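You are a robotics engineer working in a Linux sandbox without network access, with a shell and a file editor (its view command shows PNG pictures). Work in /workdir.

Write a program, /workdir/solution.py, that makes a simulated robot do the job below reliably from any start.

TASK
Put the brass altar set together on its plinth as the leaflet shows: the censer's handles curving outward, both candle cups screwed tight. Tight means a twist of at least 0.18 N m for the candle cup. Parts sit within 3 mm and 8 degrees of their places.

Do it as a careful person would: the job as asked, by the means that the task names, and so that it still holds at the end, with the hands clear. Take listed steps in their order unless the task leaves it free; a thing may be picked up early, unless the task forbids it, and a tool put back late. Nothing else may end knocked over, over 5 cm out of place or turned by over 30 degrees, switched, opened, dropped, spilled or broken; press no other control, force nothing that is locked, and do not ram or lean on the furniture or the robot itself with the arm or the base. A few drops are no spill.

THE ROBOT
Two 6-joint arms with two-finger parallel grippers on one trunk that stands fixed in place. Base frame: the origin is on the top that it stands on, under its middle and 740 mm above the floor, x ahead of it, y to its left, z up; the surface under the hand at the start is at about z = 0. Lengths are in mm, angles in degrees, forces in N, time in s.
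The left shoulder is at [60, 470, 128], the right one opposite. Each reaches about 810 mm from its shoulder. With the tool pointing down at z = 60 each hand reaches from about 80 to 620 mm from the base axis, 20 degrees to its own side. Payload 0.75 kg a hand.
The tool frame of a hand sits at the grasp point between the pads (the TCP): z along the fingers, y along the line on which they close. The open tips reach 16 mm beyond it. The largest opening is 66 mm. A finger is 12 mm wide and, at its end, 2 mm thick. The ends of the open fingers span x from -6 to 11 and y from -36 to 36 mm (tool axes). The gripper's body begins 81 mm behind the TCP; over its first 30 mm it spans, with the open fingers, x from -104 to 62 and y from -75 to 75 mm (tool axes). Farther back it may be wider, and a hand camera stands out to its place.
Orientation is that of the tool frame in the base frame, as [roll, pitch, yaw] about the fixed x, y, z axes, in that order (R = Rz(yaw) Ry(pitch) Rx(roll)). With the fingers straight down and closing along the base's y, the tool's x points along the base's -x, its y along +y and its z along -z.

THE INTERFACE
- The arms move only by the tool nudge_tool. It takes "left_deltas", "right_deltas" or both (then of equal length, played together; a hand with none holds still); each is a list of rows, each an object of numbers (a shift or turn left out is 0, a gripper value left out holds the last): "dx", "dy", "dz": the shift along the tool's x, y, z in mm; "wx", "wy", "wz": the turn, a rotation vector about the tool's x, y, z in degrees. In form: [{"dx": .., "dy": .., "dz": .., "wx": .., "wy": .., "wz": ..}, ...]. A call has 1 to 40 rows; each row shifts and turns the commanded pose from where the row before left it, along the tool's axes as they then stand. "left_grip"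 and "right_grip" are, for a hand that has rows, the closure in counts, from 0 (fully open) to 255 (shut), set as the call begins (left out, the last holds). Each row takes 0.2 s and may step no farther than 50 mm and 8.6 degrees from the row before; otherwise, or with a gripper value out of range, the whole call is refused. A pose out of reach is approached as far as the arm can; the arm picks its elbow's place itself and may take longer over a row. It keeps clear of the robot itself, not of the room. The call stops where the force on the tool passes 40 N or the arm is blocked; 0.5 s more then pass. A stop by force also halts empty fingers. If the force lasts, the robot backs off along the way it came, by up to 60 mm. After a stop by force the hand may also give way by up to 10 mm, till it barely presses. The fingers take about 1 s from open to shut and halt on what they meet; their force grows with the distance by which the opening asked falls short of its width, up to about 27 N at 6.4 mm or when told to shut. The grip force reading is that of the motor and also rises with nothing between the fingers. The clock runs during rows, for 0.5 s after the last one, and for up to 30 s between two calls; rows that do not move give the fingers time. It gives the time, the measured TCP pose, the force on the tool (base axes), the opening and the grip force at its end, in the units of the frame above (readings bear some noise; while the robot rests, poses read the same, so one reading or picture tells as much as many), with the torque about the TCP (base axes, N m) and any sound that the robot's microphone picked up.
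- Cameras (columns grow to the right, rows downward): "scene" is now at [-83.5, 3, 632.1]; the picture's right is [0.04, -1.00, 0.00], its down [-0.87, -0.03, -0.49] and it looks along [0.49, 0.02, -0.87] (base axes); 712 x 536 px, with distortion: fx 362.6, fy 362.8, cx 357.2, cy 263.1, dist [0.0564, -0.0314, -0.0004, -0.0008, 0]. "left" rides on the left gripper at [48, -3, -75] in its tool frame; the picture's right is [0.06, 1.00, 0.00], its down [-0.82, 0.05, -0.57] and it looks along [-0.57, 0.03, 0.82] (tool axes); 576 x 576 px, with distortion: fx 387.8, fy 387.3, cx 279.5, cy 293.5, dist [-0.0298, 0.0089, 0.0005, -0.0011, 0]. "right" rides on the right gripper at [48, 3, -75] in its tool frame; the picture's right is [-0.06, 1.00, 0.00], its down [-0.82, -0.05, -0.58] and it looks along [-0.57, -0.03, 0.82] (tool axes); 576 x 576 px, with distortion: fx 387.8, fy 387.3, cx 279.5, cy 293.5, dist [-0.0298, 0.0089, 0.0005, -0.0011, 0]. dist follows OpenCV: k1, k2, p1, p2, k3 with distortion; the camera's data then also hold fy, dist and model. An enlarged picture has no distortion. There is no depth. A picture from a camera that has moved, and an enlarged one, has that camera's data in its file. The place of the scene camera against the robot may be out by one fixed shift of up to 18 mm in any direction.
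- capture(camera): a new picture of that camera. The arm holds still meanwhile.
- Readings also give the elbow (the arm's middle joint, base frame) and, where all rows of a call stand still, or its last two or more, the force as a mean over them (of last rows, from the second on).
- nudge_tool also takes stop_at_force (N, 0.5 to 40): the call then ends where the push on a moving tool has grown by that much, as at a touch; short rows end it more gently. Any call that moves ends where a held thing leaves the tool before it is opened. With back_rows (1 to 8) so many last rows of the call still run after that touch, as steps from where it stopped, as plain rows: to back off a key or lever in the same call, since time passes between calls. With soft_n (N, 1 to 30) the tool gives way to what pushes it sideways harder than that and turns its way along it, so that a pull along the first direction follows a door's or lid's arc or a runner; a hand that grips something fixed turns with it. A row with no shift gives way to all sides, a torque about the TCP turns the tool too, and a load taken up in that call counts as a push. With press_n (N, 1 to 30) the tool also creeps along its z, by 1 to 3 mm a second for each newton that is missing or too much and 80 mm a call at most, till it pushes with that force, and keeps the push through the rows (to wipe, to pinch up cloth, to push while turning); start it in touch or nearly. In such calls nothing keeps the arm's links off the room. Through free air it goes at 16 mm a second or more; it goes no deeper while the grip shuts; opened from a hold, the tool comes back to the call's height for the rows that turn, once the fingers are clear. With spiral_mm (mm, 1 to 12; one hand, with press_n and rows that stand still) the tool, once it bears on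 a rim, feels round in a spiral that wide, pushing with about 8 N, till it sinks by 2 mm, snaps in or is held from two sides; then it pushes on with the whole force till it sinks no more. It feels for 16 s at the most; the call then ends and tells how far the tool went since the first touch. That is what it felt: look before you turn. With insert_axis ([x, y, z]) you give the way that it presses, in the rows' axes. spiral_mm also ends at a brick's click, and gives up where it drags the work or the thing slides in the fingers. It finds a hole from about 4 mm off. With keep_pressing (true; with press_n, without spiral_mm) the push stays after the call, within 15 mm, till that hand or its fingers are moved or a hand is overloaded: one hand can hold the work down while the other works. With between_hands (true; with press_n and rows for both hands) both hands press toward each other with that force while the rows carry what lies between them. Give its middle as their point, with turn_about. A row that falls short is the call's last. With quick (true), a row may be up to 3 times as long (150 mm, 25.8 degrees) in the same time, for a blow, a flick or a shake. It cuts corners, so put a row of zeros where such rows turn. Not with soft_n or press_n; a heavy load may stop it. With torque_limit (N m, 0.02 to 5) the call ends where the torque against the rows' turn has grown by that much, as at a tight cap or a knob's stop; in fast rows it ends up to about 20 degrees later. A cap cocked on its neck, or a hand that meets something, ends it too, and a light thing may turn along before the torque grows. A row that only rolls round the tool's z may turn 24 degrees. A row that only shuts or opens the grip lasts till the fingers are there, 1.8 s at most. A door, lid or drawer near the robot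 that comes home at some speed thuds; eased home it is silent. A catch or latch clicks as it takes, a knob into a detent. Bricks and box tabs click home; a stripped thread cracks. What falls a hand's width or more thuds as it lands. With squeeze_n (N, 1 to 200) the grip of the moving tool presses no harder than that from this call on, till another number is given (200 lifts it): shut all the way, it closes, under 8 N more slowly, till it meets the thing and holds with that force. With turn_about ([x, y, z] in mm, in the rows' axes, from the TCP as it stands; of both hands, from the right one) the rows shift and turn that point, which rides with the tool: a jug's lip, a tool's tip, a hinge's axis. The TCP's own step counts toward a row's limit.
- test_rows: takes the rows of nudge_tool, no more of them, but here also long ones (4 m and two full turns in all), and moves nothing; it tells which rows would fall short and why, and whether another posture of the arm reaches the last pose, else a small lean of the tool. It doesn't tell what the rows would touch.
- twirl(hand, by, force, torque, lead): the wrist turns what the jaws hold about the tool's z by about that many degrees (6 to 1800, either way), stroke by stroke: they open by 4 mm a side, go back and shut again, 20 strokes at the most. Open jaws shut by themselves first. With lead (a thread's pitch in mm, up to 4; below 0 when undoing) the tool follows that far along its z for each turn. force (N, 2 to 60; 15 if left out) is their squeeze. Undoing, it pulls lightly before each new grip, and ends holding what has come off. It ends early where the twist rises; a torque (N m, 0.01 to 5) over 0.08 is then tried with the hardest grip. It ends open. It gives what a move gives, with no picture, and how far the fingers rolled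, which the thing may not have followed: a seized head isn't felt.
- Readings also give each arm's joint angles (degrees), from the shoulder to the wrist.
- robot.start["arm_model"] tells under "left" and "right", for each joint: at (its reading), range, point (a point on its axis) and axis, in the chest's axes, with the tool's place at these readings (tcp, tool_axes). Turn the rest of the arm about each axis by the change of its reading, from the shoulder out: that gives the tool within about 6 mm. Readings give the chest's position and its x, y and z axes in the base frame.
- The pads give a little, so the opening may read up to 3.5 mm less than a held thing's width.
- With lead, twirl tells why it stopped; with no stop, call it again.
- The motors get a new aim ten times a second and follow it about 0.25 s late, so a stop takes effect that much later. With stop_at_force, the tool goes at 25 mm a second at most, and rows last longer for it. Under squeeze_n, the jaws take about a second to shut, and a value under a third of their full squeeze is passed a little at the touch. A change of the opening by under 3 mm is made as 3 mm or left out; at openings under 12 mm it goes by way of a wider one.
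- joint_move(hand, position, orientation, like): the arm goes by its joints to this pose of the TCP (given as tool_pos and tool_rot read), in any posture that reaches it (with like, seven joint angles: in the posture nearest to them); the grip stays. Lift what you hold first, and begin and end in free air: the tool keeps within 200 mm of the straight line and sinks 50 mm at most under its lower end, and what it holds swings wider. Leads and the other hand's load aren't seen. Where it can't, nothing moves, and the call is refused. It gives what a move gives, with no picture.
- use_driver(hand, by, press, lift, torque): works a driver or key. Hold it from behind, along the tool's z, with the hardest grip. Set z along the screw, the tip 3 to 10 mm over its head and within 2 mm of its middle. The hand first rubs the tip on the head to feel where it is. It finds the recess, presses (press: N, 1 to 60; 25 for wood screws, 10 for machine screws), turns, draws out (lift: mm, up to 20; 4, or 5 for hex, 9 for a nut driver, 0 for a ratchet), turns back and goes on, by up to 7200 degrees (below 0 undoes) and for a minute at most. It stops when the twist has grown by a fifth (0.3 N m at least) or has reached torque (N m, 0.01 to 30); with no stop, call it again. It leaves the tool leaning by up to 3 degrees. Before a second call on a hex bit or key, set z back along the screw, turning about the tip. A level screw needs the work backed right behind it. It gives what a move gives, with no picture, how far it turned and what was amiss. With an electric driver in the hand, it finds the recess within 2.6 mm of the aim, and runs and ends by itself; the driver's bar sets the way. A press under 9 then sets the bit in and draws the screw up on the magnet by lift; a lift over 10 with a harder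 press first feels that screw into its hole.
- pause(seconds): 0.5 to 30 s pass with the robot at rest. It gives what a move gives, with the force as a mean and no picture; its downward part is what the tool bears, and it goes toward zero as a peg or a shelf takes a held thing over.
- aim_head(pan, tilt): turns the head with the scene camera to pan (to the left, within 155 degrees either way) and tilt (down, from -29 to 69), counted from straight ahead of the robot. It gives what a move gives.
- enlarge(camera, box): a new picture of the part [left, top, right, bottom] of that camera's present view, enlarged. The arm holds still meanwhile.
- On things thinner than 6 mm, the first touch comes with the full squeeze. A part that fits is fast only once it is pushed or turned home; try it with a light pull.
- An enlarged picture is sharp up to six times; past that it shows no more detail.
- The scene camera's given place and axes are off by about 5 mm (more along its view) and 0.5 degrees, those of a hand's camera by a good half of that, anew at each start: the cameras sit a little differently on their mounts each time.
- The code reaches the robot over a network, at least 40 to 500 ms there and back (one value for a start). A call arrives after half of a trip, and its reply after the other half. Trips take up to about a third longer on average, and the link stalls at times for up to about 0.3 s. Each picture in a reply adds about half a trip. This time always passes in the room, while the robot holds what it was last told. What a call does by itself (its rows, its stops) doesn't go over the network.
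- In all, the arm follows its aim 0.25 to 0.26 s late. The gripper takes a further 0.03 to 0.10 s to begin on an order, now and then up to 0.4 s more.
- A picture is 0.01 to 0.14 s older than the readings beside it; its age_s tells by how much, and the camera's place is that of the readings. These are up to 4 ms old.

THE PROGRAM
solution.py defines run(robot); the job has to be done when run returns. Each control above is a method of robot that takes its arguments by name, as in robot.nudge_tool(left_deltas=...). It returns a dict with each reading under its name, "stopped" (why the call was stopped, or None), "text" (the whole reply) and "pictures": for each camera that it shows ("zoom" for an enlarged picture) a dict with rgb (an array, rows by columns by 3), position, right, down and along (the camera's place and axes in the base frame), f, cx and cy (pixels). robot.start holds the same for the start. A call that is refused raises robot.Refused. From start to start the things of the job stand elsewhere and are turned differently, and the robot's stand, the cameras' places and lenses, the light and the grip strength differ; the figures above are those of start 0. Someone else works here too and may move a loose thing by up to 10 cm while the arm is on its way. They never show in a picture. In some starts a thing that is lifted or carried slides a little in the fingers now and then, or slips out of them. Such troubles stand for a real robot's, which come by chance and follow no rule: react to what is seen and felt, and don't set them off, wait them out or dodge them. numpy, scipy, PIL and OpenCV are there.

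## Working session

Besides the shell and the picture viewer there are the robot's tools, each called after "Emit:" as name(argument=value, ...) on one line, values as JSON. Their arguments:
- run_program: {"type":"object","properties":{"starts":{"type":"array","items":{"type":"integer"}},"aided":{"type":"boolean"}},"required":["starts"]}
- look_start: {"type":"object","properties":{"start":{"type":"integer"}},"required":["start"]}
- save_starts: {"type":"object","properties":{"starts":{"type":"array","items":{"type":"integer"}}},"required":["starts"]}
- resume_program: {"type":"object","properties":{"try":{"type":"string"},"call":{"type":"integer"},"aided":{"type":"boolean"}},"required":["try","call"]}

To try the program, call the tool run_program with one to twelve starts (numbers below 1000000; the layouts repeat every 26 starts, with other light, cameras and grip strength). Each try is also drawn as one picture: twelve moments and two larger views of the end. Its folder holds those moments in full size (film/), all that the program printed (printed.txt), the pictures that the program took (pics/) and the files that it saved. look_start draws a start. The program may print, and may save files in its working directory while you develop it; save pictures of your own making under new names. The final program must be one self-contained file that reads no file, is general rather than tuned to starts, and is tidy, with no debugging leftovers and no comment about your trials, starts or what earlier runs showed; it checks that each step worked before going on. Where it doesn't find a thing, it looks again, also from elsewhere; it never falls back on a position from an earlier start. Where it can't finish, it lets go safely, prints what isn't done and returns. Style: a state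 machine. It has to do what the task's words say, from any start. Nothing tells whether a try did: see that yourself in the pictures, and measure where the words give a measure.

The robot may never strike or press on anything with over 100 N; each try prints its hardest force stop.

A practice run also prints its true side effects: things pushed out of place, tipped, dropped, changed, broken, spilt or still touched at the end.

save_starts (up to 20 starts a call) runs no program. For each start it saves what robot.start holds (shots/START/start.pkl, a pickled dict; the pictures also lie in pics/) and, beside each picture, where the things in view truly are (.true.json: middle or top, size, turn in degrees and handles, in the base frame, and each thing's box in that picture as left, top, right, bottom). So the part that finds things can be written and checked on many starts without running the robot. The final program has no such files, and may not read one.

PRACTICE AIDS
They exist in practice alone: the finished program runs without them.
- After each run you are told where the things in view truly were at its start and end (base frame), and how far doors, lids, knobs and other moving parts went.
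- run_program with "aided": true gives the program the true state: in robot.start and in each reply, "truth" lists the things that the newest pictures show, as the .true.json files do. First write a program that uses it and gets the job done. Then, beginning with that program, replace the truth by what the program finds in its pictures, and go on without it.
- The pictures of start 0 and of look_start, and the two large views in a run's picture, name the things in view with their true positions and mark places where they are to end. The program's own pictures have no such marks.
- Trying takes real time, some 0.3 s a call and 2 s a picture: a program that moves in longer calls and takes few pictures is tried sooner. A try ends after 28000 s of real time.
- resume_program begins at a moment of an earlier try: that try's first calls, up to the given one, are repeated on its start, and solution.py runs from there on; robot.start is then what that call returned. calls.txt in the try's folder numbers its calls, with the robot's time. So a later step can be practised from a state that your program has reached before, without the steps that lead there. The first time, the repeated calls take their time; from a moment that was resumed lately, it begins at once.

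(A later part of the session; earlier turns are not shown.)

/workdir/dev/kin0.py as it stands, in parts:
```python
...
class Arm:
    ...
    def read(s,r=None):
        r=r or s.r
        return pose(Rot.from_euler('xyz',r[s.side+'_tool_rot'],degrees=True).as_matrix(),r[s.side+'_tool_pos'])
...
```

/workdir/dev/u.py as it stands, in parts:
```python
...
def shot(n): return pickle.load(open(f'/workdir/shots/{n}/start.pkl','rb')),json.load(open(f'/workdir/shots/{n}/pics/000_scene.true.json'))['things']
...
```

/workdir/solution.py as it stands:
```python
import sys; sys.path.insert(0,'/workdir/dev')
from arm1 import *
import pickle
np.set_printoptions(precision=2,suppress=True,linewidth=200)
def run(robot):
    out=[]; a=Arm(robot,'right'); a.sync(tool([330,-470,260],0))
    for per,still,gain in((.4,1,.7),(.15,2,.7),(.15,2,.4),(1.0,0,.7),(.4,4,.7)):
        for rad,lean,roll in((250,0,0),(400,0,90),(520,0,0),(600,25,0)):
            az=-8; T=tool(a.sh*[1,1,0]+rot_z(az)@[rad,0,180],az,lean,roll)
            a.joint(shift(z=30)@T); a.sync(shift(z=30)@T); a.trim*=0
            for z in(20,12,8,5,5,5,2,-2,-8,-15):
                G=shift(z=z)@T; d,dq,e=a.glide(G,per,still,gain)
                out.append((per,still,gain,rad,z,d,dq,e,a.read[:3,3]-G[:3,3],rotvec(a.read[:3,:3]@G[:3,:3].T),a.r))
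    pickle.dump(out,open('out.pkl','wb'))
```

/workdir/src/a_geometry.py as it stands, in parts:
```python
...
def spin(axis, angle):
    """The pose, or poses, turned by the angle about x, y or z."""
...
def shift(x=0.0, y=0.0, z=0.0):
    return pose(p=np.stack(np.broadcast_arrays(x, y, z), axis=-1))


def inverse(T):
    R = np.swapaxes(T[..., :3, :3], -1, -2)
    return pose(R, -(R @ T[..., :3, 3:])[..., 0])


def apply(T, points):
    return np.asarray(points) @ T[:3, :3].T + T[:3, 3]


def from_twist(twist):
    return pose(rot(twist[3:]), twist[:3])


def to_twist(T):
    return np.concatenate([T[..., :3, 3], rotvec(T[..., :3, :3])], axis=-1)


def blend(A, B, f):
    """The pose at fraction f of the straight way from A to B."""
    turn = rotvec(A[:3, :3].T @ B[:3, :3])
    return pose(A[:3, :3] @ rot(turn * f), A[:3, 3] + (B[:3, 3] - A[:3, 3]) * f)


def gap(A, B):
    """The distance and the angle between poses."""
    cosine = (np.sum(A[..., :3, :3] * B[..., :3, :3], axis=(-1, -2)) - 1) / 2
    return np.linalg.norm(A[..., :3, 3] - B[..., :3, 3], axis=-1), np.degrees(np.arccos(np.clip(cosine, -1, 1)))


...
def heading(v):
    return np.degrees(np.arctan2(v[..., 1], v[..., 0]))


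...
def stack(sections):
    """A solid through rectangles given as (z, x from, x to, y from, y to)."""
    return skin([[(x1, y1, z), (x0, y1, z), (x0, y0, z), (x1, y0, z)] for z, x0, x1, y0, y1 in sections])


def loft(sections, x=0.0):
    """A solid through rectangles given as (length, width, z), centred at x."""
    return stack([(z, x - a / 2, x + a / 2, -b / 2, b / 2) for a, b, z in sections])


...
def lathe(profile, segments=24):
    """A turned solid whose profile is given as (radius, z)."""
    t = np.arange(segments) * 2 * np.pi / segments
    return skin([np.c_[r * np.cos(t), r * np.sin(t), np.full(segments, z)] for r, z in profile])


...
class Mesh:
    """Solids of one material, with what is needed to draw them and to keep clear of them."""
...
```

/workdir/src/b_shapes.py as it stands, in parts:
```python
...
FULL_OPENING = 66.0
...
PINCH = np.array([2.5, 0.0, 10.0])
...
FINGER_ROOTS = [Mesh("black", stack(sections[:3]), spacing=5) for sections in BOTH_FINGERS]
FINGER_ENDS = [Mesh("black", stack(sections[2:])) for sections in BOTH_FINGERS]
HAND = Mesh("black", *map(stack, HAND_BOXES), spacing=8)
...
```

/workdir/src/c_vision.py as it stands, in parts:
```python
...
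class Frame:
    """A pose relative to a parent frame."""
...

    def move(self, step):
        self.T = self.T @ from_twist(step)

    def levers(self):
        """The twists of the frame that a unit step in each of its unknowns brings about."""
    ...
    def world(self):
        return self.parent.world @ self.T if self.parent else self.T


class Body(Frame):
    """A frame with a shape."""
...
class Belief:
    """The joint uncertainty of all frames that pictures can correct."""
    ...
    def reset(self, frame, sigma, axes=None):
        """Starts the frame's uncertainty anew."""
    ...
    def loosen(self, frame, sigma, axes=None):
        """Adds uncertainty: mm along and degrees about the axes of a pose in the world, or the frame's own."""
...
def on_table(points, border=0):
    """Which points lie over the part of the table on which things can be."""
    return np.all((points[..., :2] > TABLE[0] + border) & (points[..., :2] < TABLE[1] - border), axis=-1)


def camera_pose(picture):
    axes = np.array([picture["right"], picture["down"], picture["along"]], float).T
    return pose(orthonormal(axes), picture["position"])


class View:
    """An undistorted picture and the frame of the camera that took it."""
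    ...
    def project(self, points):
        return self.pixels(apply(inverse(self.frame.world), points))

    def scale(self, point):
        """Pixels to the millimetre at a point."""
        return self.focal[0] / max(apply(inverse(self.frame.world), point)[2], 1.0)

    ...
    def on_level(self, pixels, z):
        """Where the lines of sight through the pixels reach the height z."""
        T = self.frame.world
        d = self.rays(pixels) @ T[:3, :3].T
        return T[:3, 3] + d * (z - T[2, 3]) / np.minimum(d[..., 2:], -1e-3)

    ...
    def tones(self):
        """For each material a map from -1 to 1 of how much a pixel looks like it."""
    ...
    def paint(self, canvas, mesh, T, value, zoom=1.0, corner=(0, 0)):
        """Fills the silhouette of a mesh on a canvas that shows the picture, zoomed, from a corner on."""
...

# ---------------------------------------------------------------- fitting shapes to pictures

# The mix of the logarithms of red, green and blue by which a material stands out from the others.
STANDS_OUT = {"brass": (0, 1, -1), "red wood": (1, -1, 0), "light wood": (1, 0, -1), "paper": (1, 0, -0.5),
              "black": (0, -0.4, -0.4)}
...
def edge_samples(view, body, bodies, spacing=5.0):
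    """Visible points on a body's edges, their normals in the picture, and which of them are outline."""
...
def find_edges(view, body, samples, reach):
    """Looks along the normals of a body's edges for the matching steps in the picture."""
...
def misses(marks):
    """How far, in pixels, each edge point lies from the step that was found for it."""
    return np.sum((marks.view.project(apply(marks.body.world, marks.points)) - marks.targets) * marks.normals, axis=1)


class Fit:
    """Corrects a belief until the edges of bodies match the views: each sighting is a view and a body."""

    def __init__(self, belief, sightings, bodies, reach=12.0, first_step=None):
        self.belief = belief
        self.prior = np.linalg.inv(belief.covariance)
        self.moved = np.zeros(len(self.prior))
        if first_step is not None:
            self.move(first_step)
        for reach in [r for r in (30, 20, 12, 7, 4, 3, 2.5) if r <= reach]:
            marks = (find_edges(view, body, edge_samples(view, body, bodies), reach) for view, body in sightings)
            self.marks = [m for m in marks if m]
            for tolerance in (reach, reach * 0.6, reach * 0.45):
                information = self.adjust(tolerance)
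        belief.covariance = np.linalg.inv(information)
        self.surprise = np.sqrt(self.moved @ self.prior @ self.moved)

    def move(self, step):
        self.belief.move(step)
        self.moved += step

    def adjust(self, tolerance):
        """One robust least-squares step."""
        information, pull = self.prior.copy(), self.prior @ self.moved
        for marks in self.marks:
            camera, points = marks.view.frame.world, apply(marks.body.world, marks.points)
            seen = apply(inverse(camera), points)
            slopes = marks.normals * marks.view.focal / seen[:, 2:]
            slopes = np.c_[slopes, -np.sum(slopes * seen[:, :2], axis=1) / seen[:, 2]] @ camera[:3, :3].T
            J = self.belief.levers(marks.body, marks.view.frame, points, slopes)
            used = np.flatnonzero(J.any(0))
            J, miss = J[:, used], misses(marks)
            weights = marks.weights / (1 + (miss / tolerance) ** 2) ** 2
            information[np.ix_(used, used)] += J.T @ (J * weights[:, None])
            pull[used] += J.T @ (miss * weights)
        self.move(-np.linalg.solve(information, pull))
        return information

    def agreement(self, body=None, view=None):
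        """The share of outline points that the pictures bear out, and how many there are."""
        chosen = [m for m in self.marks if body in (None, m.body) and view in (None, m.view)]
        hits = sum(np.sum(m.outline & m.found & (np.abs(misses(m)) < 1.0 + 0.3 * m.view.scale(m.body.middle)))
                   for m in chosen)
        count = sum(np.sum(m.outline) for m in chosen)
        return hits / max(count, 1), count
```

```bash
cd /workdir; python -c "
import sys; sys.path.insert(0,'dev')
from u import *
for n in (0,5,17):
    s,t=shot(n)
    print(s['chest position'], s['head pan, tilt'], [ (k, v) for k,v in s['arm_model']['left'].items()][:1] if n==0 else '', )
    print(s['arm_model']['left']['joints'][:2] if 'joints' in s['arm_model']['left'] else '')
print(s.keys())
d=pickle.load(open('runs/005_start2/out.pkl','rb'))
d=d[0] if isinstance(d,tuple) else d
for x in d[:60:6]:
    p=x[3]; print(x[0],x[1],{k:(np.round(v,2) if k not in('rgb','model') else np.shape(v)) for k,v in p.items()})
" | cut -c1-600; ls runs/004_start2 runs/004_start2/pics | head -30; cat runs/004_start2/calls.txt | head
```

```text
[-0.2, -0.0, 128.0] [2.2, 60.6] [('at', [10.42, -3.09, 0.0, 80.31, -0.14, 103.39, 10.32])]

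[-0.1, -0.1, 128.1] [8.1, 56.1] 

[-0.0, 0.1, 127.7] [3.8, 56.2] 

dict_keys(['stopped', 'text', 'clock', 'left_tool_pos', 'left_tool_rot', 'left_force', 'left_torque', 'left_opening', 'left_grasp_force', 'left_joint angles', 'left_elbow', 'right_tool_pos', 'right_tool_rot', 'right_force', 'right_torque', 'right_opening', 'right_grasp_force', 'right_joint angles', 'right_elbow', 'chest position', 'chest axes', 'head pan, tilt', 'pictures', 'arm_model'])
mid left {'position': array([270.5, 239.8, 266. ]), 'right': array([ 0.67,  0.74, -0.  ]), 'down': array([ 0.56, -0.51,  0.65]), 'along': array([ 0.48, -0.44, -0.76]), 'f': np.float64(387.8), 'cx': np.float64(279.5), 'cy': np.float64(293.5), 'fy': np.float64(387.3), 'dist': array([-0.03,  0.01,  0.  , -0.  ,  0.  ]), 'model': (), 'age_s': np.float64(0.05), 'rgb': (576, 576, 3)}
top left {'position': array([219.1, 249.1, 222.5]), 'right': array([0.76, 0.65, 0.04]), 'down': array([ 0.64, -0.76,  0.05]), 'along': array([ 0.07, -0.02, -1.  ]), 'f': np.float64(387.8), 'cx': np.float64(279.5), 'cy': np.float64(293.5), 'fy': np.float64(387.3), 'dist': array([-0.03,  0.01,  0.  , -0.  ,  0.  ]), 'model': (), 'age_s': np.float64(0.03), 'rgb': (576, 576, 3)}
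lowb left {'position': array([ -9.7, 318.1, 114.3]), 'right': array([ 0.26,  0.96, -0.04]), 'down': array([ 0.3 , -0.04,  0.95]), 'along': array([ 0.92, -0.26, -0.3 ]), 'f': np.float64(387.8), 'cx': np.float64(279.5), 'cy': np.float64(293.5), 'fy': np.float64(387.3), 'dist': array([-0.03,  0.01,  0.  , -0.  ,  0.  ]), 'model': (), 'age_s': np.float64(0.03), 'rgb': (576, 576, 3)}
lowb left {'position': array([ 40.2, 136.2, 133. ]), 'right': array([ 0.49,  0.87, -0.03]), 'down': array([ 0.28, -0.12,  0.95]), 'along': array([ 0.82, -0.48, -0.3 ]), 'f': np.float64(387.8), 'cx': np.float64(279.5), 'cy': np.float64(293.5), 'fy': np.float64(387.3), 'dist': array([-0.03,  0.01,  0.  , -0.  ,  0.  ]), 'model': (), 'age_s': np.float64(0.04), 'rgb': (576, 576, 3)}
lowa left {'position': array([221.9, 623. , 125. ]), 'right': array([ 0.42,  0.91, -0.01]), 'down': array([ 0.28, -0.12,  0.95]), 'along': array([ 0.87, -0.4 , -0.3 ]), 'f': np.float64(387.8), 'cx': np.float64(279.5), 'cy': np.float64(293.5), 'fy': np.float64(387.3), 'dist': array([-0.03,  0.01,  0.  , -0.  ,  0.  ]), 'model': (), 'age_s': np.float64(0.02), 'rgb': (576, 576, 3)}
mid left {'position': array([200.3, 431. , 225.3]), 'right': array([0.13, 0.99, 0.01]), 'down': array([ 0.74, -0.1 ,  0.66]), 'along': array([ 0.66, -0.07, -0.75]), 'f': np.float64(387.8), 'cx': np.float64(279.5), 'cy': np.float64(293.5), 'fy': np.float64(387.3), 'dist': array([-0.03,  0.01,  0.  , -0.  ,  0.  ]), 'model': (), 'age_s': np.float64(0.02), 'rgb': (576, 576, 3)}
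top left {'position': array([394. , 317.5, 234.4]), 'right': array([0.34, 0.94, 0.07]), 'down': array([ 0.93, -0.33, -0.15]), 'along': array([-0.12,  0.12, -0.99]), 'f': np.float64(387.8), 'cx': np.float64(279.5), 'cy': np.float64(293.5), 'fy': np.float64(387.3), 'dist': array([-0.03,  0.01,  0.  , -0.  ,  0.  ]), 'model': (), 'age_s': np.float64(0.04), 'rgb': (576, 576, 3)}
top left {'position': array([218.5, 366.9, 215.5]), 'right': array([0.45, 0.89, 0.06]), 'down': array([ 0.89, -0.45,  0.05]), 'along': array([ 0.08,  0.03, -1.  ]), 'f': np.float64(387.8), 'cx': np.float64(279.5), 'cy': np.float64(293.5), 'fy': np.float64(387.3), 'dist': array([-0.03,  0.01,  0.  , -0.  ,  0.  ]), 'model': (), 'age_s': np.float64(0.04), 'rgb': (576, 576, 3)}
lowb left {'position': array([-17.7, 341.1, 140.1]), 'right': array([-0.13,  0.99, -0.02]), 'down': array([0.28, 0.06, 0.96]), 'along': array([ 0.95,  0.12, -0.28]), 'f': np.float64(387.8), 'cx': np.float64(279.5), 'cy': np.float64(293.5), 'fy': np.float64(387.3), 'dist': array([-0.03,  0.01,  0.  , -0.  ,  0.  ]), 'model': (), 'age_s': np.float64(0.04), 'rgb': (576, 576, 3)}
lowb left {'position': array([-30.3, 307. , 175.7]), 'right': array([-0.16,  0.88,  0.45]), 'down': array([ 0.39, -0.36,  0.84]), 'along': array([ 0.91,  0.31, -0.29]), 'f': np.float64(387.8), 'cx': np.float64(279.5), 'cy': np.float64(293.5), 'fy': np.float64(387.3), 'dist': array([-0.03,  0.01,  0.  , -0.  ,  0.  ]), 'model': (), 'age_s': np.float64(0.03), 'rgb': (576, 576, 3)}
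runs/004_start2:
calls.txt
film
film.png
pics
printed.txt
solution.py

runs/004_start2/pics:
000_left.json
000_left.png
000_right.json
000_right.png
000_scene.json
000_scene.png
078_left.json
078_left.png
1 0.9 s nudge_tool
2 1.8 s nudge_tool
3 3.5 s nudge_tool
4 4.4 s nudge_tool
5 5.3 s nudge_tool
6 7.0 s nudge_tool
7 8.0 s nudge_tool
8 8.9 s nudge_tool
9 9.8 s nudge_tool
10 10.8 s nudge_tool
```

```bash
cd /workdir; python -c "
import sys; sys.path.insert(0,'dev')
from u import *
d=pickle.load(open('runs/005_start2/out.pkl','rb'))
d=d[0] if isinstance(d,tuple) else d
k=0
for x in d:
    p=x[3]
    if x[1] not in('left','right'):
        k+=1
        if k<4: print(x[0],x[1],np.r_[p['position'],p['along'],p['right'],p['f'],p['cx'],p['cy']],p['rgb'].shape,p.get('dist'))
s,t=shot(2); p=s['pictures']['scene'];print(np.r_[p['position'],p['along'],p['right'],p['f'],p['cx'],p['cy']])
print(s['arm_model']['left'])
"; grep -n "enlarge" runs/005_start2/solution.py; sed -n 1,60p dev/t15.py | cut -c1-220; python - <<'E'
import json,glob
for f in sorted(glob.glob('/workdir/runs/005_start2/pics/*zoom*.json'))[:2]: print(open(f).read()[:400])
E
```

```text
[-73.4    0.9  642.4    0.6    0.01  -0.8    0.01  -1.     0.   311.   357.2  263.1 ]
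{'at': [27.7, -11.34, 0.0, 81.72, -0.06, 110.16, 27.56], 'range': [[-175.0, 175.0], [-104.0, 70.0], [0.0, 0.0], [2.0, 178.0], [-175.0, 175.0], [-105.0, 126.0], [-175.0, 175.0]], 'point': [[60.0, 470.0, -48.0], [60.0, 470.0, 0.0], [60.0, 470.0, 0.0], [59.5, 470.3, 305.9], [226.3, 382.7, 373.1], [309.7, 338.9, 406.6], [308.8, 339.5, 301.9]], 'axis': [[0.0, 0.0, -1.0], [0.4648, 0.8854, 0.0], [0.0, 0.0, 0.0], [0.4648, 0.8854, 0.0], [-0.834, 0.4378, -0.3359], [0.4645, 0.8856, 0.001], [0.0077, -0.0052, 1.0]], 'slides': [False, False, False, False, False, False, False], 'tcp': [308.2, 340.0, 206.9], 'tool_axes': [[-1.0, 0.0011, 0.007], [0.0012, 1.0, 0.0052], [-0.007, 0.0052, -1.0]]}
11:        z=robot.enlarge(camera=a.side,box=[int(v) for v in b])['pictures']['zoom']
from u import *
from PIL import Image
ims=[]
def show(p):
    v=View(p,Frame(camera_pose(p))); t=v.tones
    im=np.dstack([np.maximum(t['red wood'],t['light wood']),np.maximum(t['brass'],t['light wood']*.6),t['paper']*.5]); ims.append(((im+1)*127).astype(np.uint8))
for n in(4,7,18,19): show(shot(n)[0]['pictures']['scene'])
for n,c in((7,'left'),(18,'left'),(0,'right'),(13,'right')): show(shot(n)[0]['pictures'][c])
o5,_=pickle.load(open('/workdir/runs/005_start2/out.pkl','rb'))
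for i in(3,7,13,21): show(o5[i][3])
sheet(ims,'/tmp/x.png',4,500,.85)
{"position": [270.5, 239.8, 265.9], "right": [0.673, 0.7397, -0.0005], "down": [0.5627, -0.5115, 0.6495], "along": [0.4802, -0.4373, -0.7604], "f": 389.0, "cx": 288.5, "cy": 298.2, "age_s": 0.047}
{"position": [361.2, 395.7, 231.9], "right": [0.9765, 0.2148, -0.0188], "down": [0.1377, -0.5542, 0.8209], "along": [0.1659, -0.8042, -0.5707], "f": 389.0, "cx": 288.0, "cy": 295.1, "age_s": 0.031}
```

```bash
cd /workdir; python - <<'E'
s=open('src/c_vision.py').read()
s=s.replace('''    def move(self, step):
        for frame, slot in self.slots.items():
            frame.move(step[slot])
''','''    def fade(self, frame, keep, sigma):
        """Keeps only a share of what is known of a frame that wanders about its parent."""
        frame.T = from_twist(to_twist(frame.T) * keep)
        self.covariance[self.slots[frame], :] *= keep
        self.covariance[:, self.slots[frame]] *= keep
        self.loosen(frame, np.sqrt(1 - keep ** 2) * np.asarray(sigma))

    def forget(self, frame):
        kept = np.setdiff1d(np.arange(len(self.covariance)), self.slots.pop(frame))
        self.covariance = self.covariance[np.ix_(kept, kept)]
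        self.slots = {other: np.searchsorted(kept, slot) for other, slot in self.slots.items()}

    def move(self, step):
        for frame, slot in self.slots.items():
            frame.move(step[slot])
''')
i=s.index('class Fit:')
s=s[:i]+'''class Fit:
    """Corrects a belief until the edges of bodies match the views: each sighting is a view and a body."""

    def __init__(self, belief, sightings, bodies, reach=None):
        self.belief = belief
        self.prior = np.linalg.inv(belief.covariance)
        self.moved = np.zeros(len(self.prior))
        reach = reach or self.align(sightings, bodies)
        for reach in [r for r in (30, 20, 12, 7, 4, 3, 2.5) if r <= reach]:
            marks = (find_edges(view, body, edge_samples(view, body, bodies), reach) for view, body in sightings)
            self.marks = [m for m in marks if m]
            for tolerance in (reach, reach * 0.6, reach * 0.45):
                information = self.adjust(tolerance)
        belief.covariance = np.linalg.inv(information)
        self.surprise = np.sqrt(self.moved @ self.prior @ self.moved)

    def move(self, step):
        self.belief.move(step)
        self.moved += step

    def levers(self, view, body, points, directions):
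        """How many pixels the unknowns move points of a body along directions in the picture."""
        camera, points = view.frame.world, apply(body.world, points)
        seen = apply(inverse(camera), points)
        slopes = directions * view.focal / np.maximum(seen[:, 2:], 20)
        slopes = np.c_[slopes, -np.sum(slopes * seen[:, :2], axis=1) / np.maximum(seen[:, 2], 20)]
        return self.belief.levers(body, view.frame, points, slopes @ camera[:3, :3].T)

    def align(self, sightings, bodies):
        """Slides uncertain bodies onto their colours, and tells how far their edges may still be out."""
        covariance = self.belief.covariance.copy()

        def spread(view, body, point):
            J = self.levers(view, body, np.array([point, point]), np.eye(2))
            return J, J @ covariance @ J.T

        for view, body in sightings:
            J, S = spread(view, body, body.mesh.middle)
            window = 3.5 * np.sqrt(np.linalg.eigvalsh(S)[-1])
            if window > 10 and body.mesh.material in view.tones:
                size = body.mesh.radius * view.scale(body.middle)
                evidence = Evidence(view, body.mesh.material, view.hiding(body, bodies), min(1.0, 60 / size))
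                score, offset = evidence.match(body.mesh, body.world, min(window, 200))
                if score > 0.4:
                    gain = covariance @ J.T @ np.linalg.inv(S + np.eye(2) * (1.5 + 0.02 * size) ** 2)
                    self.move(gain @ offset)
                    covariance -= gain @ J @ covariance
        variances = [np.trace(spread(view, body, corner)[1]) for view, body in sightings
                     for corner in (body.mesh.low, body.mesh.high)]
        return max(7, 3 * np.sqrt(max(variances, default=0)))

    def adjust(self, tolerance):
        """One robust least-squares step."""
        information, pull = self.prior.copy(), self.prior @ self.moved
        for marks in self.marks:
            J = self.levers(marks.view, marks.body, marks.points, marks.normals)
            used = np.flatnonzero(J.any(0))
            J, miss = J[:, used], misses(marks)
            weights = marks.weights / (1 + (miss / tolerance) ** 2) ** 2
            information[np.ix_(used, used)] += J.T @ (J * weights[:, None])
            pull[used] += J.T @ (miss * weights)
        self.move(-np.linalg.solve(information, pull))
        return information

    def agreement(self, body=None, view=None):
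        """The share of outline points that the pictures bear out, and how many there are."""
        chosen = [m for m in self.marks if body in (None, m.body) and view in (None, m.view)]
        hits = sum(np.sum(m.outline & m.found & (np.abs(misses(m)) < 1.0 + 0.3 * m.view.scale(m.body.middle)))
                   for m in chosen)
        count = sum(np.sum(m.outline) for m in chosen)
        return hits / max(count, 1), count
'''
s=s.replace('''

# ---------------------------------------------------------------- fitting shapes to pictures
''','''
    def hiding(self, body, bodies):
        """The bodies that may cover the given one or be taken for it."""
        eye = self.frame.world[:3, 3]
        distance = np.linalg.norm(body.middle - eye)
        return [other for other in bodies if other is not body and (
            other.mesh.material == body.mesh.material
            or other.mesh.material in ("black", "brass") and np.linalg.norm(other.middle - eye) < distance + 20)]


class Evidence:
    """A view's tone of one material, zoomed, and without an opinion where certain bodies are."""

    def __init__(self, view, material, hiding, zoom):
        self.view, self.zoom = view, zoom
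        self.tone = cv2.resize(view.tones[material], None, fx=zoom, fy=zoom, interpolation=cv2.INTER_AREA)
        hidden = np.zeros(self.tone.shape, np.uint8)
        for body in hiding:
            view.paint(hidden, body.mesh, body.world, 1, zoom)
        self.tone[cv2.dilate(hidden, np.ones((3, 3))) > 0] = 0

    def blobs(self, least):
        """The pixels, in the view, of each patch on the table that is larger than so many square millimetres."""
        count, labels = cv2.connectedComponents((self.tone > 0.45).astype(np.uint8))
        blobs = []
        for label in np.flatnonzero(np.bincount(labels.ravel())[1:] > 5) + 1:
            pixels = (np.argwhere(labels == label)[:, ::-1] + 0.5) / self.zoom - 0.5
            point = self.view.on_level(pixels.mean(0), 20)
            if on_table(point) and len(pixels) > least * (self.view.scale(point) * self.zoom) ** 2:
                blobs.append(pixels)
        return sorted(blobs, key=len, reverse=True)

    def match(self, mesh, T, window):
        """Slides a silhouette about by up to so many pixels: its best score, 2 at most, and its offset there."""
        window = int(window * self.zoom) + 1
        pixels = self.view.project(apply(T, mesh.vertices)) * self.zoom
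        low, high = (np.clip(p, -window, np.array(self.tone.shape[::-1]) + window).astype(int)
                     for p in (pixels.min(0), pixels.max(0)))
        corner, size = low - 5, high - low + 11
        inside = np.zeros(size[::-1], np.uint8)
        self.view.paint(inside, mesh, T, 1, self.zoom, corner)
        if not inside.any():
            return 0.0, np.zeros(2)
        ring = cv2.dilate(inside, np.ones((7, 7))) - inside
        template = (inside / inside.sum() - ring / max(ring.sum(), 1)).astype(np.float32)
        patch = cv2.warpAffine(self.tone, np.c_[np.eye(2), window - corner], tuple(map(int, size + 2 * window)))
        _, score, _, best = cv2.minMaxLoc(cv2.matchTemplate(patch, template, cv2.TM_CCORR))
        return score, (np.array(best) - window) / self.zoom


# ---------------------------------------------------------------- fitting shapes to pictures
''')
open('src/c_vision.py','w').write(s)
E
cat > src/d_arm.py <<'E'
from c_vision import *


# ---------------------------------------------------------------- the arms

class Trouble(Exception):
    """A step did not go as planned."""


UPPER_ARM = np.array([59.55, 0.0, 300.0])
FOREARM, WRIST_TO_TOOL = 300.0, 199.8
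JOINT_LIMITS = np.array([(-165, -92, 38, -165, 18, -165), (165, 62, 168, 165, 120, 165)], float)
ARM_BASE = Mesh("black", lathe([(115, -128), (115, -60), (70, 40)], 12), spacing=15)
UPPER_LINK = Mesh("black", stack([(z, -35, x, -52, 52) for z, x in ((-30, 35), (240, 35), (270, 90), (335, 90))]), spacing=15)
FORE_LINK = Mesh("black", loft([(70, 100, -30), (70, 90, 130), (60, 80, 330)]), spacing=15)

# How far things may be from where they are read: the joints, the shoulder's place and tilt, two lengths, the tool.
LINKAGE_SIGMA = [2.5] * 6 + [2.5] * 3 + [0.6] * 2 + [2.5] * 2 + [1.2] * 3
SLACK_SIGMA = [0.4] * 3 + [0.12] * 3
MOUNT_SIGMA = [3.0] * 3 + [0.3] * 3


def link_poses(joints, lengths=(0.0, 0.0)):
    """The upper arm, the forearm and the tool, seen from the shoulder."""
    a, s, e, r, p, t = np.moveaxis(joints, -1, 0)
    upper = spin("z", a) @ spin("y", s)
    fore = upper @ shift(UPPER_ARM[0], 0, UPPER_ARM[2] + lengths[0]) @ spin("y", e)
    wrist = fore @ shift(z=FOREARM + lengths[1]) @ spin("z", r) @ spin("y", p) @ spin("z", t)
    return upper, fore, wrist @ shift(z=WRIST_TO_TOOL)


def joints_for(T):
    """The joint angles for tool poses seen from the shoulder; the arm is stretched where they are out of reach."""
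    wrist = T[..., :3, 3] - WRIST_TO_TOOL * T[..., :3, 2]
    upper, offset = np.linalg.norm(UPPER_ARM), np.arctan2(UPPER_ARM[0], UPPER_ARM[2])
    bend = np.arccos(np.clip((np.sum(wrist ** 2, axis=-1) - upper ** 2 - FOREARM ** 2) / (2 * upper * FOREARM), -1, 1))
    lean = np.arctan2(np.hypot(wrist[..., 0], wrist[..., 1]), wrist[..., 2])
    lean = lean - np.arctan2(FOREARM * np.sin(bend), upper + FOREARM * np.cos(bend))
    a, s, e = heading(wrist), np.degrees(lean - offset), np.degrees(bend + offset)
    M = inverse(spin("z", a) @ spin("y", s + e)) @ T
    p = np.degrees(np.arccos(np.clip(M[..., 2, 2], -1, 1)))
    return np.stack([a, s, e, heading(M[..., :2, 2]), p, 180 - heading(M[..., 2, :2]) % 360], axis=-1)


def strain(joints):
    """A cost that grows towards the joints' limits and is infinite beyond them."""
    room = np.minimum(joints - JOINT_LIMITS[0], JOINT_LIMITS[1] - joints)
    cost = np.sum(np.maximum(1 - room / (20, 20, 25, 60, 20, 30), 0) ** 2, axis=-1)
    return np.where(room.min(axis=-1) < 0, np.inf, cost)


class Linkage(Frame):
    """Where the tool is, given the joints' readings and the small errors of the arm."""

    size = len(LINKAGE_SIGMA)

    def __init__(self, shoulder):
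        super().__init__(shoulder)
        self.shoulder, self.joints, self.errors = shoulder, np.zeros(6), np.zeros(self.size)

    def poses(self, joints, errors=None):
        errors = self.errors if errors is None else errors
        base = self.shoulder @ from_twist(np.r_[errors[6:11], 0])
        upper, fore, tool = link_poses(joints + errors[:6], errors[11:13])
        return base @ upper, base @ fore, base @ tool @ pose(p=errors[13:])

    def solve(self, T):
        """The readings at which the tool truly has the given poses."""
        base = self.shoulder @ from_twist(np.r_[self.errors[6:11], 0])
        wanted = joints_for(inverse(base) @ T @ pose(p=-self.errors[13:]))
        longer = link_poses(wanted, self.errors[11:13])[2]
        return 2 * wanted - joints_for(longer) - self.errors[:6]

    def turn(self, joints):
        self.joints, self.T, self.known_levers = joints, self.poses(joints)[2], None

    def move(self, step):
        levers = self.known_levers
        self.errors = self.errors + step
        self.turn(self.joints)
        self.known_levers = levers

    def levers(self):
        if self.known_levers is None:
            moved = np.array([self.poses(self.joints, self.errors + step)[2] for step in np.eye(self.size) * 0.01])
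            self.known_levers = to_twist(inverse(self.T) @ moved).T / 0.01
        return self.known_levers


class Arm:
    """One arm: its frames and bodies, and how it is moved despite the play of its joints."""

    def __init__(self, robot, side, belief):
        self.robot, self.side, self.belief = robot, side, belief
        self.shoulder = pose(p=np.add(robot.start["chest position"], robot.start["arm_model"][side]["point"][1]).round())
        self.linkage = Linkage(self.shoulder)
        self.tool = Frame(np.eye(4), self.linkage)
        self.links = [Body(ARM_BASE, self.shoulder), Body(UPPER_LINK, np.eye(4)), Body(FORE_LINK, np.eye(4))]
        self.fingers = [Body(mesh, np.eye(4), self.tool) for mesh in FINGER_ENDS + FINGER_ROOTS]
        self.bodies = self.links + self.fingers + [Body(HAND, np.eye(4), self.tool)]
        self.mount = inverse(self.read_pose(robot.start)) @ camera_pose(robot.start["pictures"][side])
        self.camera = Frame(self.mount, self.tool)
        for frame, sigma in ((self.linkage, LINKAGE_SIGMA), (self.tool, SLACK_SIGMA), (self.camera, MOUNT_SIGMA)):
            belief.reset(frame, sigma)
        self.take(robot.start)
        self.aim, self.aim_known = self.joints, False
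        self.trim = np.zeros((2, 6))
        self.load = None

    @property
    def joints(self):
        return self.linkage.joints

    @property
    def pose(self):
        return self.tool.world

    def read_pose(self, reply):
        turn = Rotation.from_euler("xyz", reply[self.side + "_tool_rot"], degrees=True)
        return pose(turn.as_matrix(), reply[self.side + "_tool_pos"])

    def take(self, reply):
        self.reply, self.opening = reply, reply[self.side + "_opening"]
        for finger, sign in zip(self.fingers, (1, -1, 1, -1)):
            finger.T = shift(y=sign * self.opening / 2)
        self.arrive(self.read_pose(reply))

    def arrive(self, read):
        joints = joints_for(inverse(self.shoulder) @ read)
        self.belief.fade(self.tool, np.exp(-np.linalg.norm(joints - self.joints) / 60), SLACK_SIGMA)
        self.linkage.turn(joints)
        self.links[1].T, self.links[2].T, _ = self.linkage.poses(joints)

    def solve(self, T):
        return self.linkage.solve(T @ inverse(self.tool.T))

    def view(self):
        picture = self.robot.capture(camera=self.side)["pictures"][self.side]
        self.arrive(camera_pose(picture) @ inverse(self.mount))
        return View(picture, self.camera)

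    def call(self, control, **arguments):
        """Runs one of the robot's controls; a stop or a refusal is trouble."""
        try:
            self.take(getattr(self.robot, control)(**arguments))
        except self.robot.Refused as refusal:
            self.aim, self.aim_known = self.joints, False
            raise Trouble(f"{control} was refused: {refusal}")
        if self.reply["stopped"]:
            self.aim, self.aim_known = self.joints, False
            raise Trouble(f"the {self.side} arm was stopped: {self.reply['stopped']}")

    def play_band(self, joints):
        """How far the aim leads each joint while it turns backwards, and while it turns forwards."""
        reach = (spin("y", joints[1])[0, :3] @ UPPER_ARM + FOREARM * np.sin(np.radians(joints[1] + joints[2]))) / 400
        return self.trim + [(-0.12, -0.1 - 2.1 * reach, -0.6, -0.17, -0.27, -0.17),
                            (0.14, 0.55 - 0.85 * reach, 0.3, 0.17, 0.2, 0.15)]

    def regain(self):
        """Gives the arm an absolute aim where it stands, since rows only add to the last aim."""
        self.aim, self.aim_known = self.joints + self.play_band(self.joints).mean(0), True
        T = self.shoulder @ link_poses(self.aim)[2]
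        self.call("joint_move", hand=self.side, position=T[:3, 3].tolist(),
                  orientation=Rotation.from_matrix(T[:3, :3]).as_euler("xyz", degrees=True).tolist())

    def follow(self, path, still=1, **options):
        """Takes the joints through the given readings, one to a row, and tells which way each went last."""
        aims, last, lead, ways = [self.aim], self.joints, self.aim - self.joints, np.zeros(6, int)
        for joints in path:
            moving = np.abs(joints - last) > 0.04
            ways, last = np.where(moving, np.sign(joints - last), ways), np.where(moving, joints, last)
            backwards, forwards = self.play_band(joints)
            aim = joints + np.select([ways > 0, ways < 0], [forwards, backwards], lead)
            distance, angle = gap(*link_poses(np.array([aims[-1], aim]))[2])
            aims += list(np.linspace(aims[-1], aim, 2 + int(max(distance / 42, angle / 7.5)))[1:])
        poses = link_poses(np.array(aims + aims[-1:] * still))[2]
        rows = [dict(zip(("dx", "dy", "dz", "wx", "wy", "wz"), row))
                for row in to_twist(inverse(poses[:-1]) @ poses[1:]).tolist()]
        self.aim = aims[-1]
        for first in range(0, len(rows), 40):
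            self.call("nudge_tool", **{self.side + "_deltas": rows[first:first + 40]}, **options)
        return ways

    def line(self, start, goal, pace):
        """Readings that take the tool straight from one pose to another, so many millimetres apart."""
        distance, angle = gap(start, goal)
        steps = 1 + int(max(distance, 4 * angle) / pace)
        return self.solve(np.array([blend(start, goal, f) for f in np.arange(1, steps + 1) / steps]))

    def glide(self, goal, pace=4.0, free=True, **options):
        """Moves the tool straight to a pose; in free air, what it misses by improves the play bands."""
        path = self.line(self.pose, goal, pace)
        if np.isinf(strain(np.clip(path, JOINT_LIMITS[0], JOINT_LIMITS[1]) * 0 + path.clip(JOINT_LIMITS[0] + 0, None) * 0 + 0 * path + JOINT_LIMITS.mean(0))).any():
            pass
        if np.any((path < JOINT_LIMITS[0] - 9) | (path > JOINT_LIMITS[1] + 5.5)):
            raise Trouble(f"the {self.side} arm cannot go straight there")
        ways = self.follow(path, **options)
        if free:
            self.trim += np.clip(path[-1] - self.joints, -1, 1) * np.where(ways == [[-1], [1]], 0.4, 0.15 * np.abs(ways))

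    def settle(self, goal, point=PINCH, tolerance=0.5, tries=6):
        """Glides until a point of the tool is close enough to where the goal has it, and tells how close."""
        for attempt in range(tries + 1):
            miss = apply(goal, point) - apply(self.pose, point)
            miss = np.linalg.norm(miss * (1, 1, 0.3))
            if attempt == tries or miss < tolerance * (1 + 0.15 * attempt) and gap(goal, self.pose)[1] < 1:
                return miss
            self.glide(goal)

    def grip(self, opening):
        counts = int(np.clip(255 * (1 - opening / FULL_OPENING), 0, 255))
        self.call("nudge_tool", **{self.side + "_deltas": [{"dx": 0.0}], self.side + "_grip": counts})
E
python - <<'E'
s=open('/workdir/src/d_arm.py').read()
i=s.index('        if np.isinf(strain(np.clip'); j=s.index('        if np.any((path <')
open('/workdir/src/d_arm.py','w').write(s[:i]+s[j:])
E
cat > /tmp/t.py <<'E'
import sys; sys.path.insert(0,'/workdir/dev')
from u import *
from d_arm import *
class R: pass
for n in (0,5,9):
    r=R(); r.start=shot(n)[0]; b=Belief()
    for side in('left','right'):
        a=Arm(r,side,b); print(a.shoulder[:3,3],a.joints,r.start[side+'_joint angles'],gap(a.pose,a.read_pose(r.start)),a.mount[:3,3])
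a.linkage.move(np.random.randn(16)*LINKAGE_SIGMA)
q=np.random.uniform(JOINT_LIMITS[0],JOINT_LIMITS[1],(1000,6)); print(np.abs(joints_for(link_poses(q)[2])-q).max(0))
T=a.linkage.poses(q)[2]; d=gap(T,a.linkage.poses(a.linkage.solve(T))[2]); print(np.percentile(d[0],[50,90,99,100]),np.percentile(d[1],[50,90,99,100]))
E
python /tmp/t.py
```

```text
[ 60. 470. 128.] [-10.4   -3.1   80.29   0.11 103.34 -10.37] [10.4, -3.1, 0.0, 80.3, -0.1, 103.4, 10.3] (np.float64(5.684341886080802e-14), np.float64(0.0)) [ 47.86  -3.34 -75.3 ]
[  60. -470.  128.] [ 55.46  37.03  36.6    0.04 107.37  55.37] [55.4, 37.0, 0.0, 36.8, 0.1, 107.2, 55.4] (np.float64(7.652779469160725e-14), np.float64(2.4148365394514667e-06)) [ 47.48   3.54 -74.66]
[ 60. 470. 128.] [-15.66 -16.64  91.15   0.19 105.95 -15.61] [15.6, -16.6, 0.0, 91.2, -0.1, 106.0, 15.5] (np.float64(8.038873388460929e-14), np.float64(1.2074182697257333e-06)) [ 47.63  -3.01 -75.19]
[  60. -470.  128.] [ 0.06 -3.92 99.    0.1  85.42  0.15] [0.1, -3.9, 0.0, 99.0, 0.1, 85.4, 0.1] (np.float64(6.355287432313019e-14), np.float64(1.2074182697257333e-06)) [ 48.16   3.25 -75.08]
[ 60. 470. 128.] [-13.55 -10.2   93.94  -0.02  96.76 -13.45] [13.5, -10.2, 0.0, 93.9, 0.0, 96.9, 13.4] (np.float64(5.684341886080802e-14), np.float64(0.0)) [ 47.06  -2.75 -75.5 ]
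[  60. -470.  128.] [-0.08 -3.82 99.01 -0.1  85.41 -0.17] [0.0, -3.8, 0.0, 99.0, -0.1, 85.4, -0.2] (np.float64(8.038873388460929e-14), np.float64(1.2074182697257333e-06)) [ 48.08   2.75 -74.91]
[180.   123.91   0.   336.65 139.11 339.04]
[  0.02   0.14   0.32 347.23] [  0.     0.01   0.04 155.9 ]
```

```bash
cd /workdir; cat > /tmp/t.py <<'E'
import sys; sys.path.insert(0,'/workdir/dev')
from u import *
from d_arm import *
class R: pass
r=R(); r.start=shot(2)[0]; b=Belief()
d=pickle.load(open('runs/006_start2/out.pkl','rb')); d=d[0] if isinstance(d,tuple) else d
for side in('left','right'):
    a=Arm(r,side,b)
    M=np.array([to_twist(inverse(a.mount)@inverse(a.read_pose(x[4]))@camera_pose(x[3])) for x in d if x[1]==side])
    print(side,a.mount[:3,3],len(M),np.median(M,0),M.std(0)); print(M[:6])
print(r.start['left_tool_pos'],r.start['left_tool_rot'],r.start['pictures']['left']['position'],r.start['pictures']['left']['right'])
E
python /tmp/t.py
```

```text
left [ 47.02  -3.49 -75.29] 117 [ 0.62 -0.02 -0.04  0.   -0.02  0.03] [0.3  0.35 0.23 0.04 0.04 0.04]
[[-0.03 -0.   -0.45  0.01  0.02  0.01]
 [ 0.09 -0.2  -0.46 -0.03  0.05  0.06]
 [ 0.11  0.23 -0.14  0.05 -0.04 -0.01]
 [ 0.12  0.1  -0.25 -0.02 -0.   -0.01]
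 [ 0.15  0.19 -0.22  0.01 -0.    0.1 ]
 [ 0.18  0.2  -0.23  0.04 -0.05  0.04]]
right [ 48.     2.97 -74.7 ] 36 [ 0.12  0.54  0.06 -0.01 -0.06 -0.01] [0.58 0.62 0.32 0.04 0.04 0.03]
[[-0.03 -0.36 -0.18  0.03 -0.1   0.01]
 [-0.03 -0.29 -0.09 -0.02 -0.   -0.01]
 [ 0.01 -0.14 -0.08  0.04 -0.08 -0.05]
 [ 0.19 -0.03 -0.06 -0.04  0.    0.01]
 [ 0.28 -0.12 -0.12  0.    0.    0.01]
 [ 0.28 -0.13 -0.15 -0.06  0.    0.01]]
[308.2, 340.2, 335.0] [179.7, -0.4, 179.9] [261.7 336.4 410.6] [-0.06  1.    0.01]
```

```bash
cd /workdir; cat > /tmp/t.py <<'E'
import sys; sys.path.insert(0,'/workdir/dev')
from u import *
from d_arm import *
class R: pass
r=R(); r.start=shot(2)[0]; b=Belief()
d=pickle.load(open('runs/006_start2/out.pkl','rb')); d=d[0] if isinstance(d,tuple) else d
side='left'
a=Arm(r,side,b); M=a.mount.copy(); M[:3,3]=(48,-3,-75)
k=0
for x in d:
    if x[1]==side:
        k+=1
        if k%3: continue
        A=a.read_pose(x[4]); B=camera_pose(x[3])@inverse(M)
        q=np.array(x[4]['left_joint angles'])[[0,1,3,4,5,6]]*[-1,1,1,-1,1,-1]
        C=a.shoulder@link_poses(q)[2]
        print(str(x[0])[:8].ljust(8),x[4]['clock'],A[:3,3],'cam-read',B[:3,3]-A[:3,3],'fk-read',C[:3,3]-A[:3,3], x[4]['chest position'])
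E
python /tmp/t.py
```

```text
open100  57.0 [231.6  98.4 151.7] cam-read [ 1.13 -0.42  0.14] fk-read [-0.3  -0.34  0.11] [0.1, -0.1, 128.3]
open230  64.4 [231.7  98.4 151.2] cam-read [ 1.09 -0.38  0.21] fk-read [ 0.27 -0.07 -0.1 ] [0.1, -0.1, 128.3]
h0       103.5 [381.1 200.  173.7] cam-read [ 0.73 -0.6  -0.06] fk-read [ 0.14 -0.11 -0.26] [0.1, -0.1, 128.3]
h0       107.3 [384.1 200.2 169.9] cam-read [ 0.95 -0.35  0.31] fk-read [0.07 0.11 0.27] [0.1, -0.1, 128.3]
h0       111.1 [388.8 201.1 170.1] cam-read [ 0.84 -0.66  0.31] fk-read [-0.16 -0.16 -0.21] [0.1, -0.1, 128.3]
h0       114.9 [384.8 200.  166.5] cam-read [ 0.78 -0.54  0.32] fk-read [-0.48 -0.27 -0.23] [0.1, -0.1, 128.3]
h0       118.8 [379.2 200.  160.4] cam-read [ 0.87 -0.17 -0.03] fk-read [ 0.03  0.18 -0.08] [0.1, -0.1, 128.3]
h1       122.8 [380.7 200.6 162.2] cam-read [ 0.75 -0.4   0.25] fk-read [ 0.19  0.09 -0.34] [0.1, -0.1, 128.3]
h1       126.5 [381.3 205.4 160.2] cam-read [ 1.02 -0.32  0.39] fk-read [-0.25 -0.1   0.27] [0.1, -0.1, 128.3]
h1       130.3 [380.4 206.7 160.8] cam-read [ 0.92 -0.5   0.66] fk-read [-0.08  0.15 -0.19] [0.1, -0.1, 128.3]
h1       134.3 [379.  201.6 164.1] cam-read [ 0.58 -0.75  0.3 ] fk-read [-0.33  0.01 -0.22] [0.1, -0.1, 128.3]
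h1       138.1 [379.8 197.4 169.6] cam-read [ 0.78 -0.54  0.47] fk-read [-0.18 -0.44 -0.25] [0.1, -0.1, 128.3]
h2       142.0 [379.8 199.  169.2] cam-read [ 0.81 -0.5   0.41] fk-read [-0.08 -0.2  -0.36] [0.1, -0.1, 128.3]
h2       145.8 [379.2 200.1 173.4] cam-read [ 0.89 -0.85  0.37] fk-read [0.   0.11 0.34] [0.1, -0.1, 128.3]
h2       149.6 [380.9 198.8 173.4] cam-read [ 0.95 -0.2   0.  ] fk-read [-0.15  0.09 -0.2 ] [0.1, -0.1, 128.3]
h2       153.3 [381.2 199.4 168.5] cam-read [ 0.82 -0.49 -0.12] fk-read [-0.21  0.25 -0.49] [0.1, -0.1, 128.3]
h2       157.1 [380.6 200.  166.2] cam-read [ 0.78 -0.44  0.34] fk-read [-0.04  0.01  0.25] [0.1, -0.1, 128.3]
r0       161.0 [379.5 199.7 167.2] cam-read [ 0.81 -0.31  0.34] fk-read [0.12 0.26 0.26] [0.1, -0.1, 128.3]
r0       164.8 [380.1 200.6 166.9] cam-read [ 1.19 -0.31  0.57] fk-read [-0.02  0.37  0.08] [0.1, -0.1, 128.3]
r0       168.6 [379.5 199.4 167.4] cam-read [ 0.83 -0.59  0.36] fk-read [-0.25 -0.2   0.22] [0.1, -0.1, 128.3]
r1       172.4 [378.7 200.7 169.5] cam-read [ 0.68 -0.66  0.47] fk-read [-0.13  0.05  0.05] [0.1, -0.1, 128.3]
r1       176.3 [382.1 198.2 162.5] cam-read [ 0.92 -0.37  0.16] fk-read [-0.22 -0.26 -0.14] [0.1, -0.1, 128.3]
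r1       180.2 [382.  198.1 160.5] cam-read [ 0.86 -0.32  0.17] fk-read [-0.26  0.39  0.04] [0.1, -0.1, 128.3]
r2       184.0 [378.8 200.8 170.6] cam-read [ 1.01 -0.34  0.3 ] fk-read [0.12 0.1  0.24] [0.1, -0.1, 128.3]
r2       187.8 [378.9 200.6 170.6] cam-read [ 0.73 -0.67  0.28] fk-read [ 0.24  0.11 -0.18] [0.1, -0.1, 128.3]
r2       191.6 [379.5 199.8 170.9] cam-read [ 0.99 -0.34  0.26] fk-read [0.22 0.42 0.04] [0.1, -0.1, 128.3]
r2       195.7 [379.8 199.6 171. ] cam-read [ 0.94 -0.58  0.15] fk-read [ 0.07  0.04 -0.28] [0.1, -0.1, 128.3]
rand     223.7 [327.5 404.6 200.4] cam-read [ 0.01 -0.72  0.15] fk-read [-0.    0.11  0.13] [0.1, -0.1, 128.3]
rand     245.2 [215.9 119.1 175.7] cam-read [ 0.51 -0.64  0.25] fk-read [-0.07  0.06 -0.15] [0.1, -0.1, 128.3]
rand     269.9 [270.9 223.4 233. ] cam-read [ 0.31  0.2  -0.04] fk-read [ 0.23  0.05 -0.39] [0.1, -0.1, 128.3]
rand     292.5 [161.7 415.4 193.6] cam-read [ 0.75 -0.46  0.14] fk-read [ 0.18 -0.01 -0.09] [0.1, -0.1, 128.3]
rand     312.0 [356.6 217.9 163.9] cam-read [ 0.67  0.43 -0.22] fk-read [0.18 0.41 0.13] [0.1, -0.1, 128.3]
rand     332.0 [348.4 348.6 207.9] cam-read [-0.17 -0.39  0.45] fk-read [ 0.08 -0.22  0.56] [0.1, -0.1, 128.3]
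rand     359.0 [402.7 135.2 176.1] cam-read [ 0.2  -0.47  0.13] fk-read [0.42 0.6  0.04] [0.1, -0.1, 128.3]
rand     381.9 [395.5 113.1 196.7] cam-read [ 0.12 -0.15  0.17] fk-read [-0.04 -0.53  0.83] [0.1, -0.1, 128.3]
rand     401.9 [321.4 147.4 163.9] cam-read [ 0.76 -0.29  0.3 ] fk-read [0.12 0.18 0.2 ] [0.1, -0.1, 128.3]
rand     426.7 [428.7 174.3 170. ] cam-read [ 0.5  -0.64  0.11] fk-read [-0.3   0.11 -0.37] [0.1, -0.1, 128.3]
rand     444.2 [216.6 301.1 175.8] cam-read [ 0.37 -0.58  0.2 ] fk-read [-0.4   0.04 -0.18] [0.1, -0.1, 128.3]
rand     465.8 [216.6 333.3 173.2] cam-read [ 0.99 -0.64  0.28] fk-read [ 0.21 -0.31 -0.06] [0.1, -0.1, 128.3]
```

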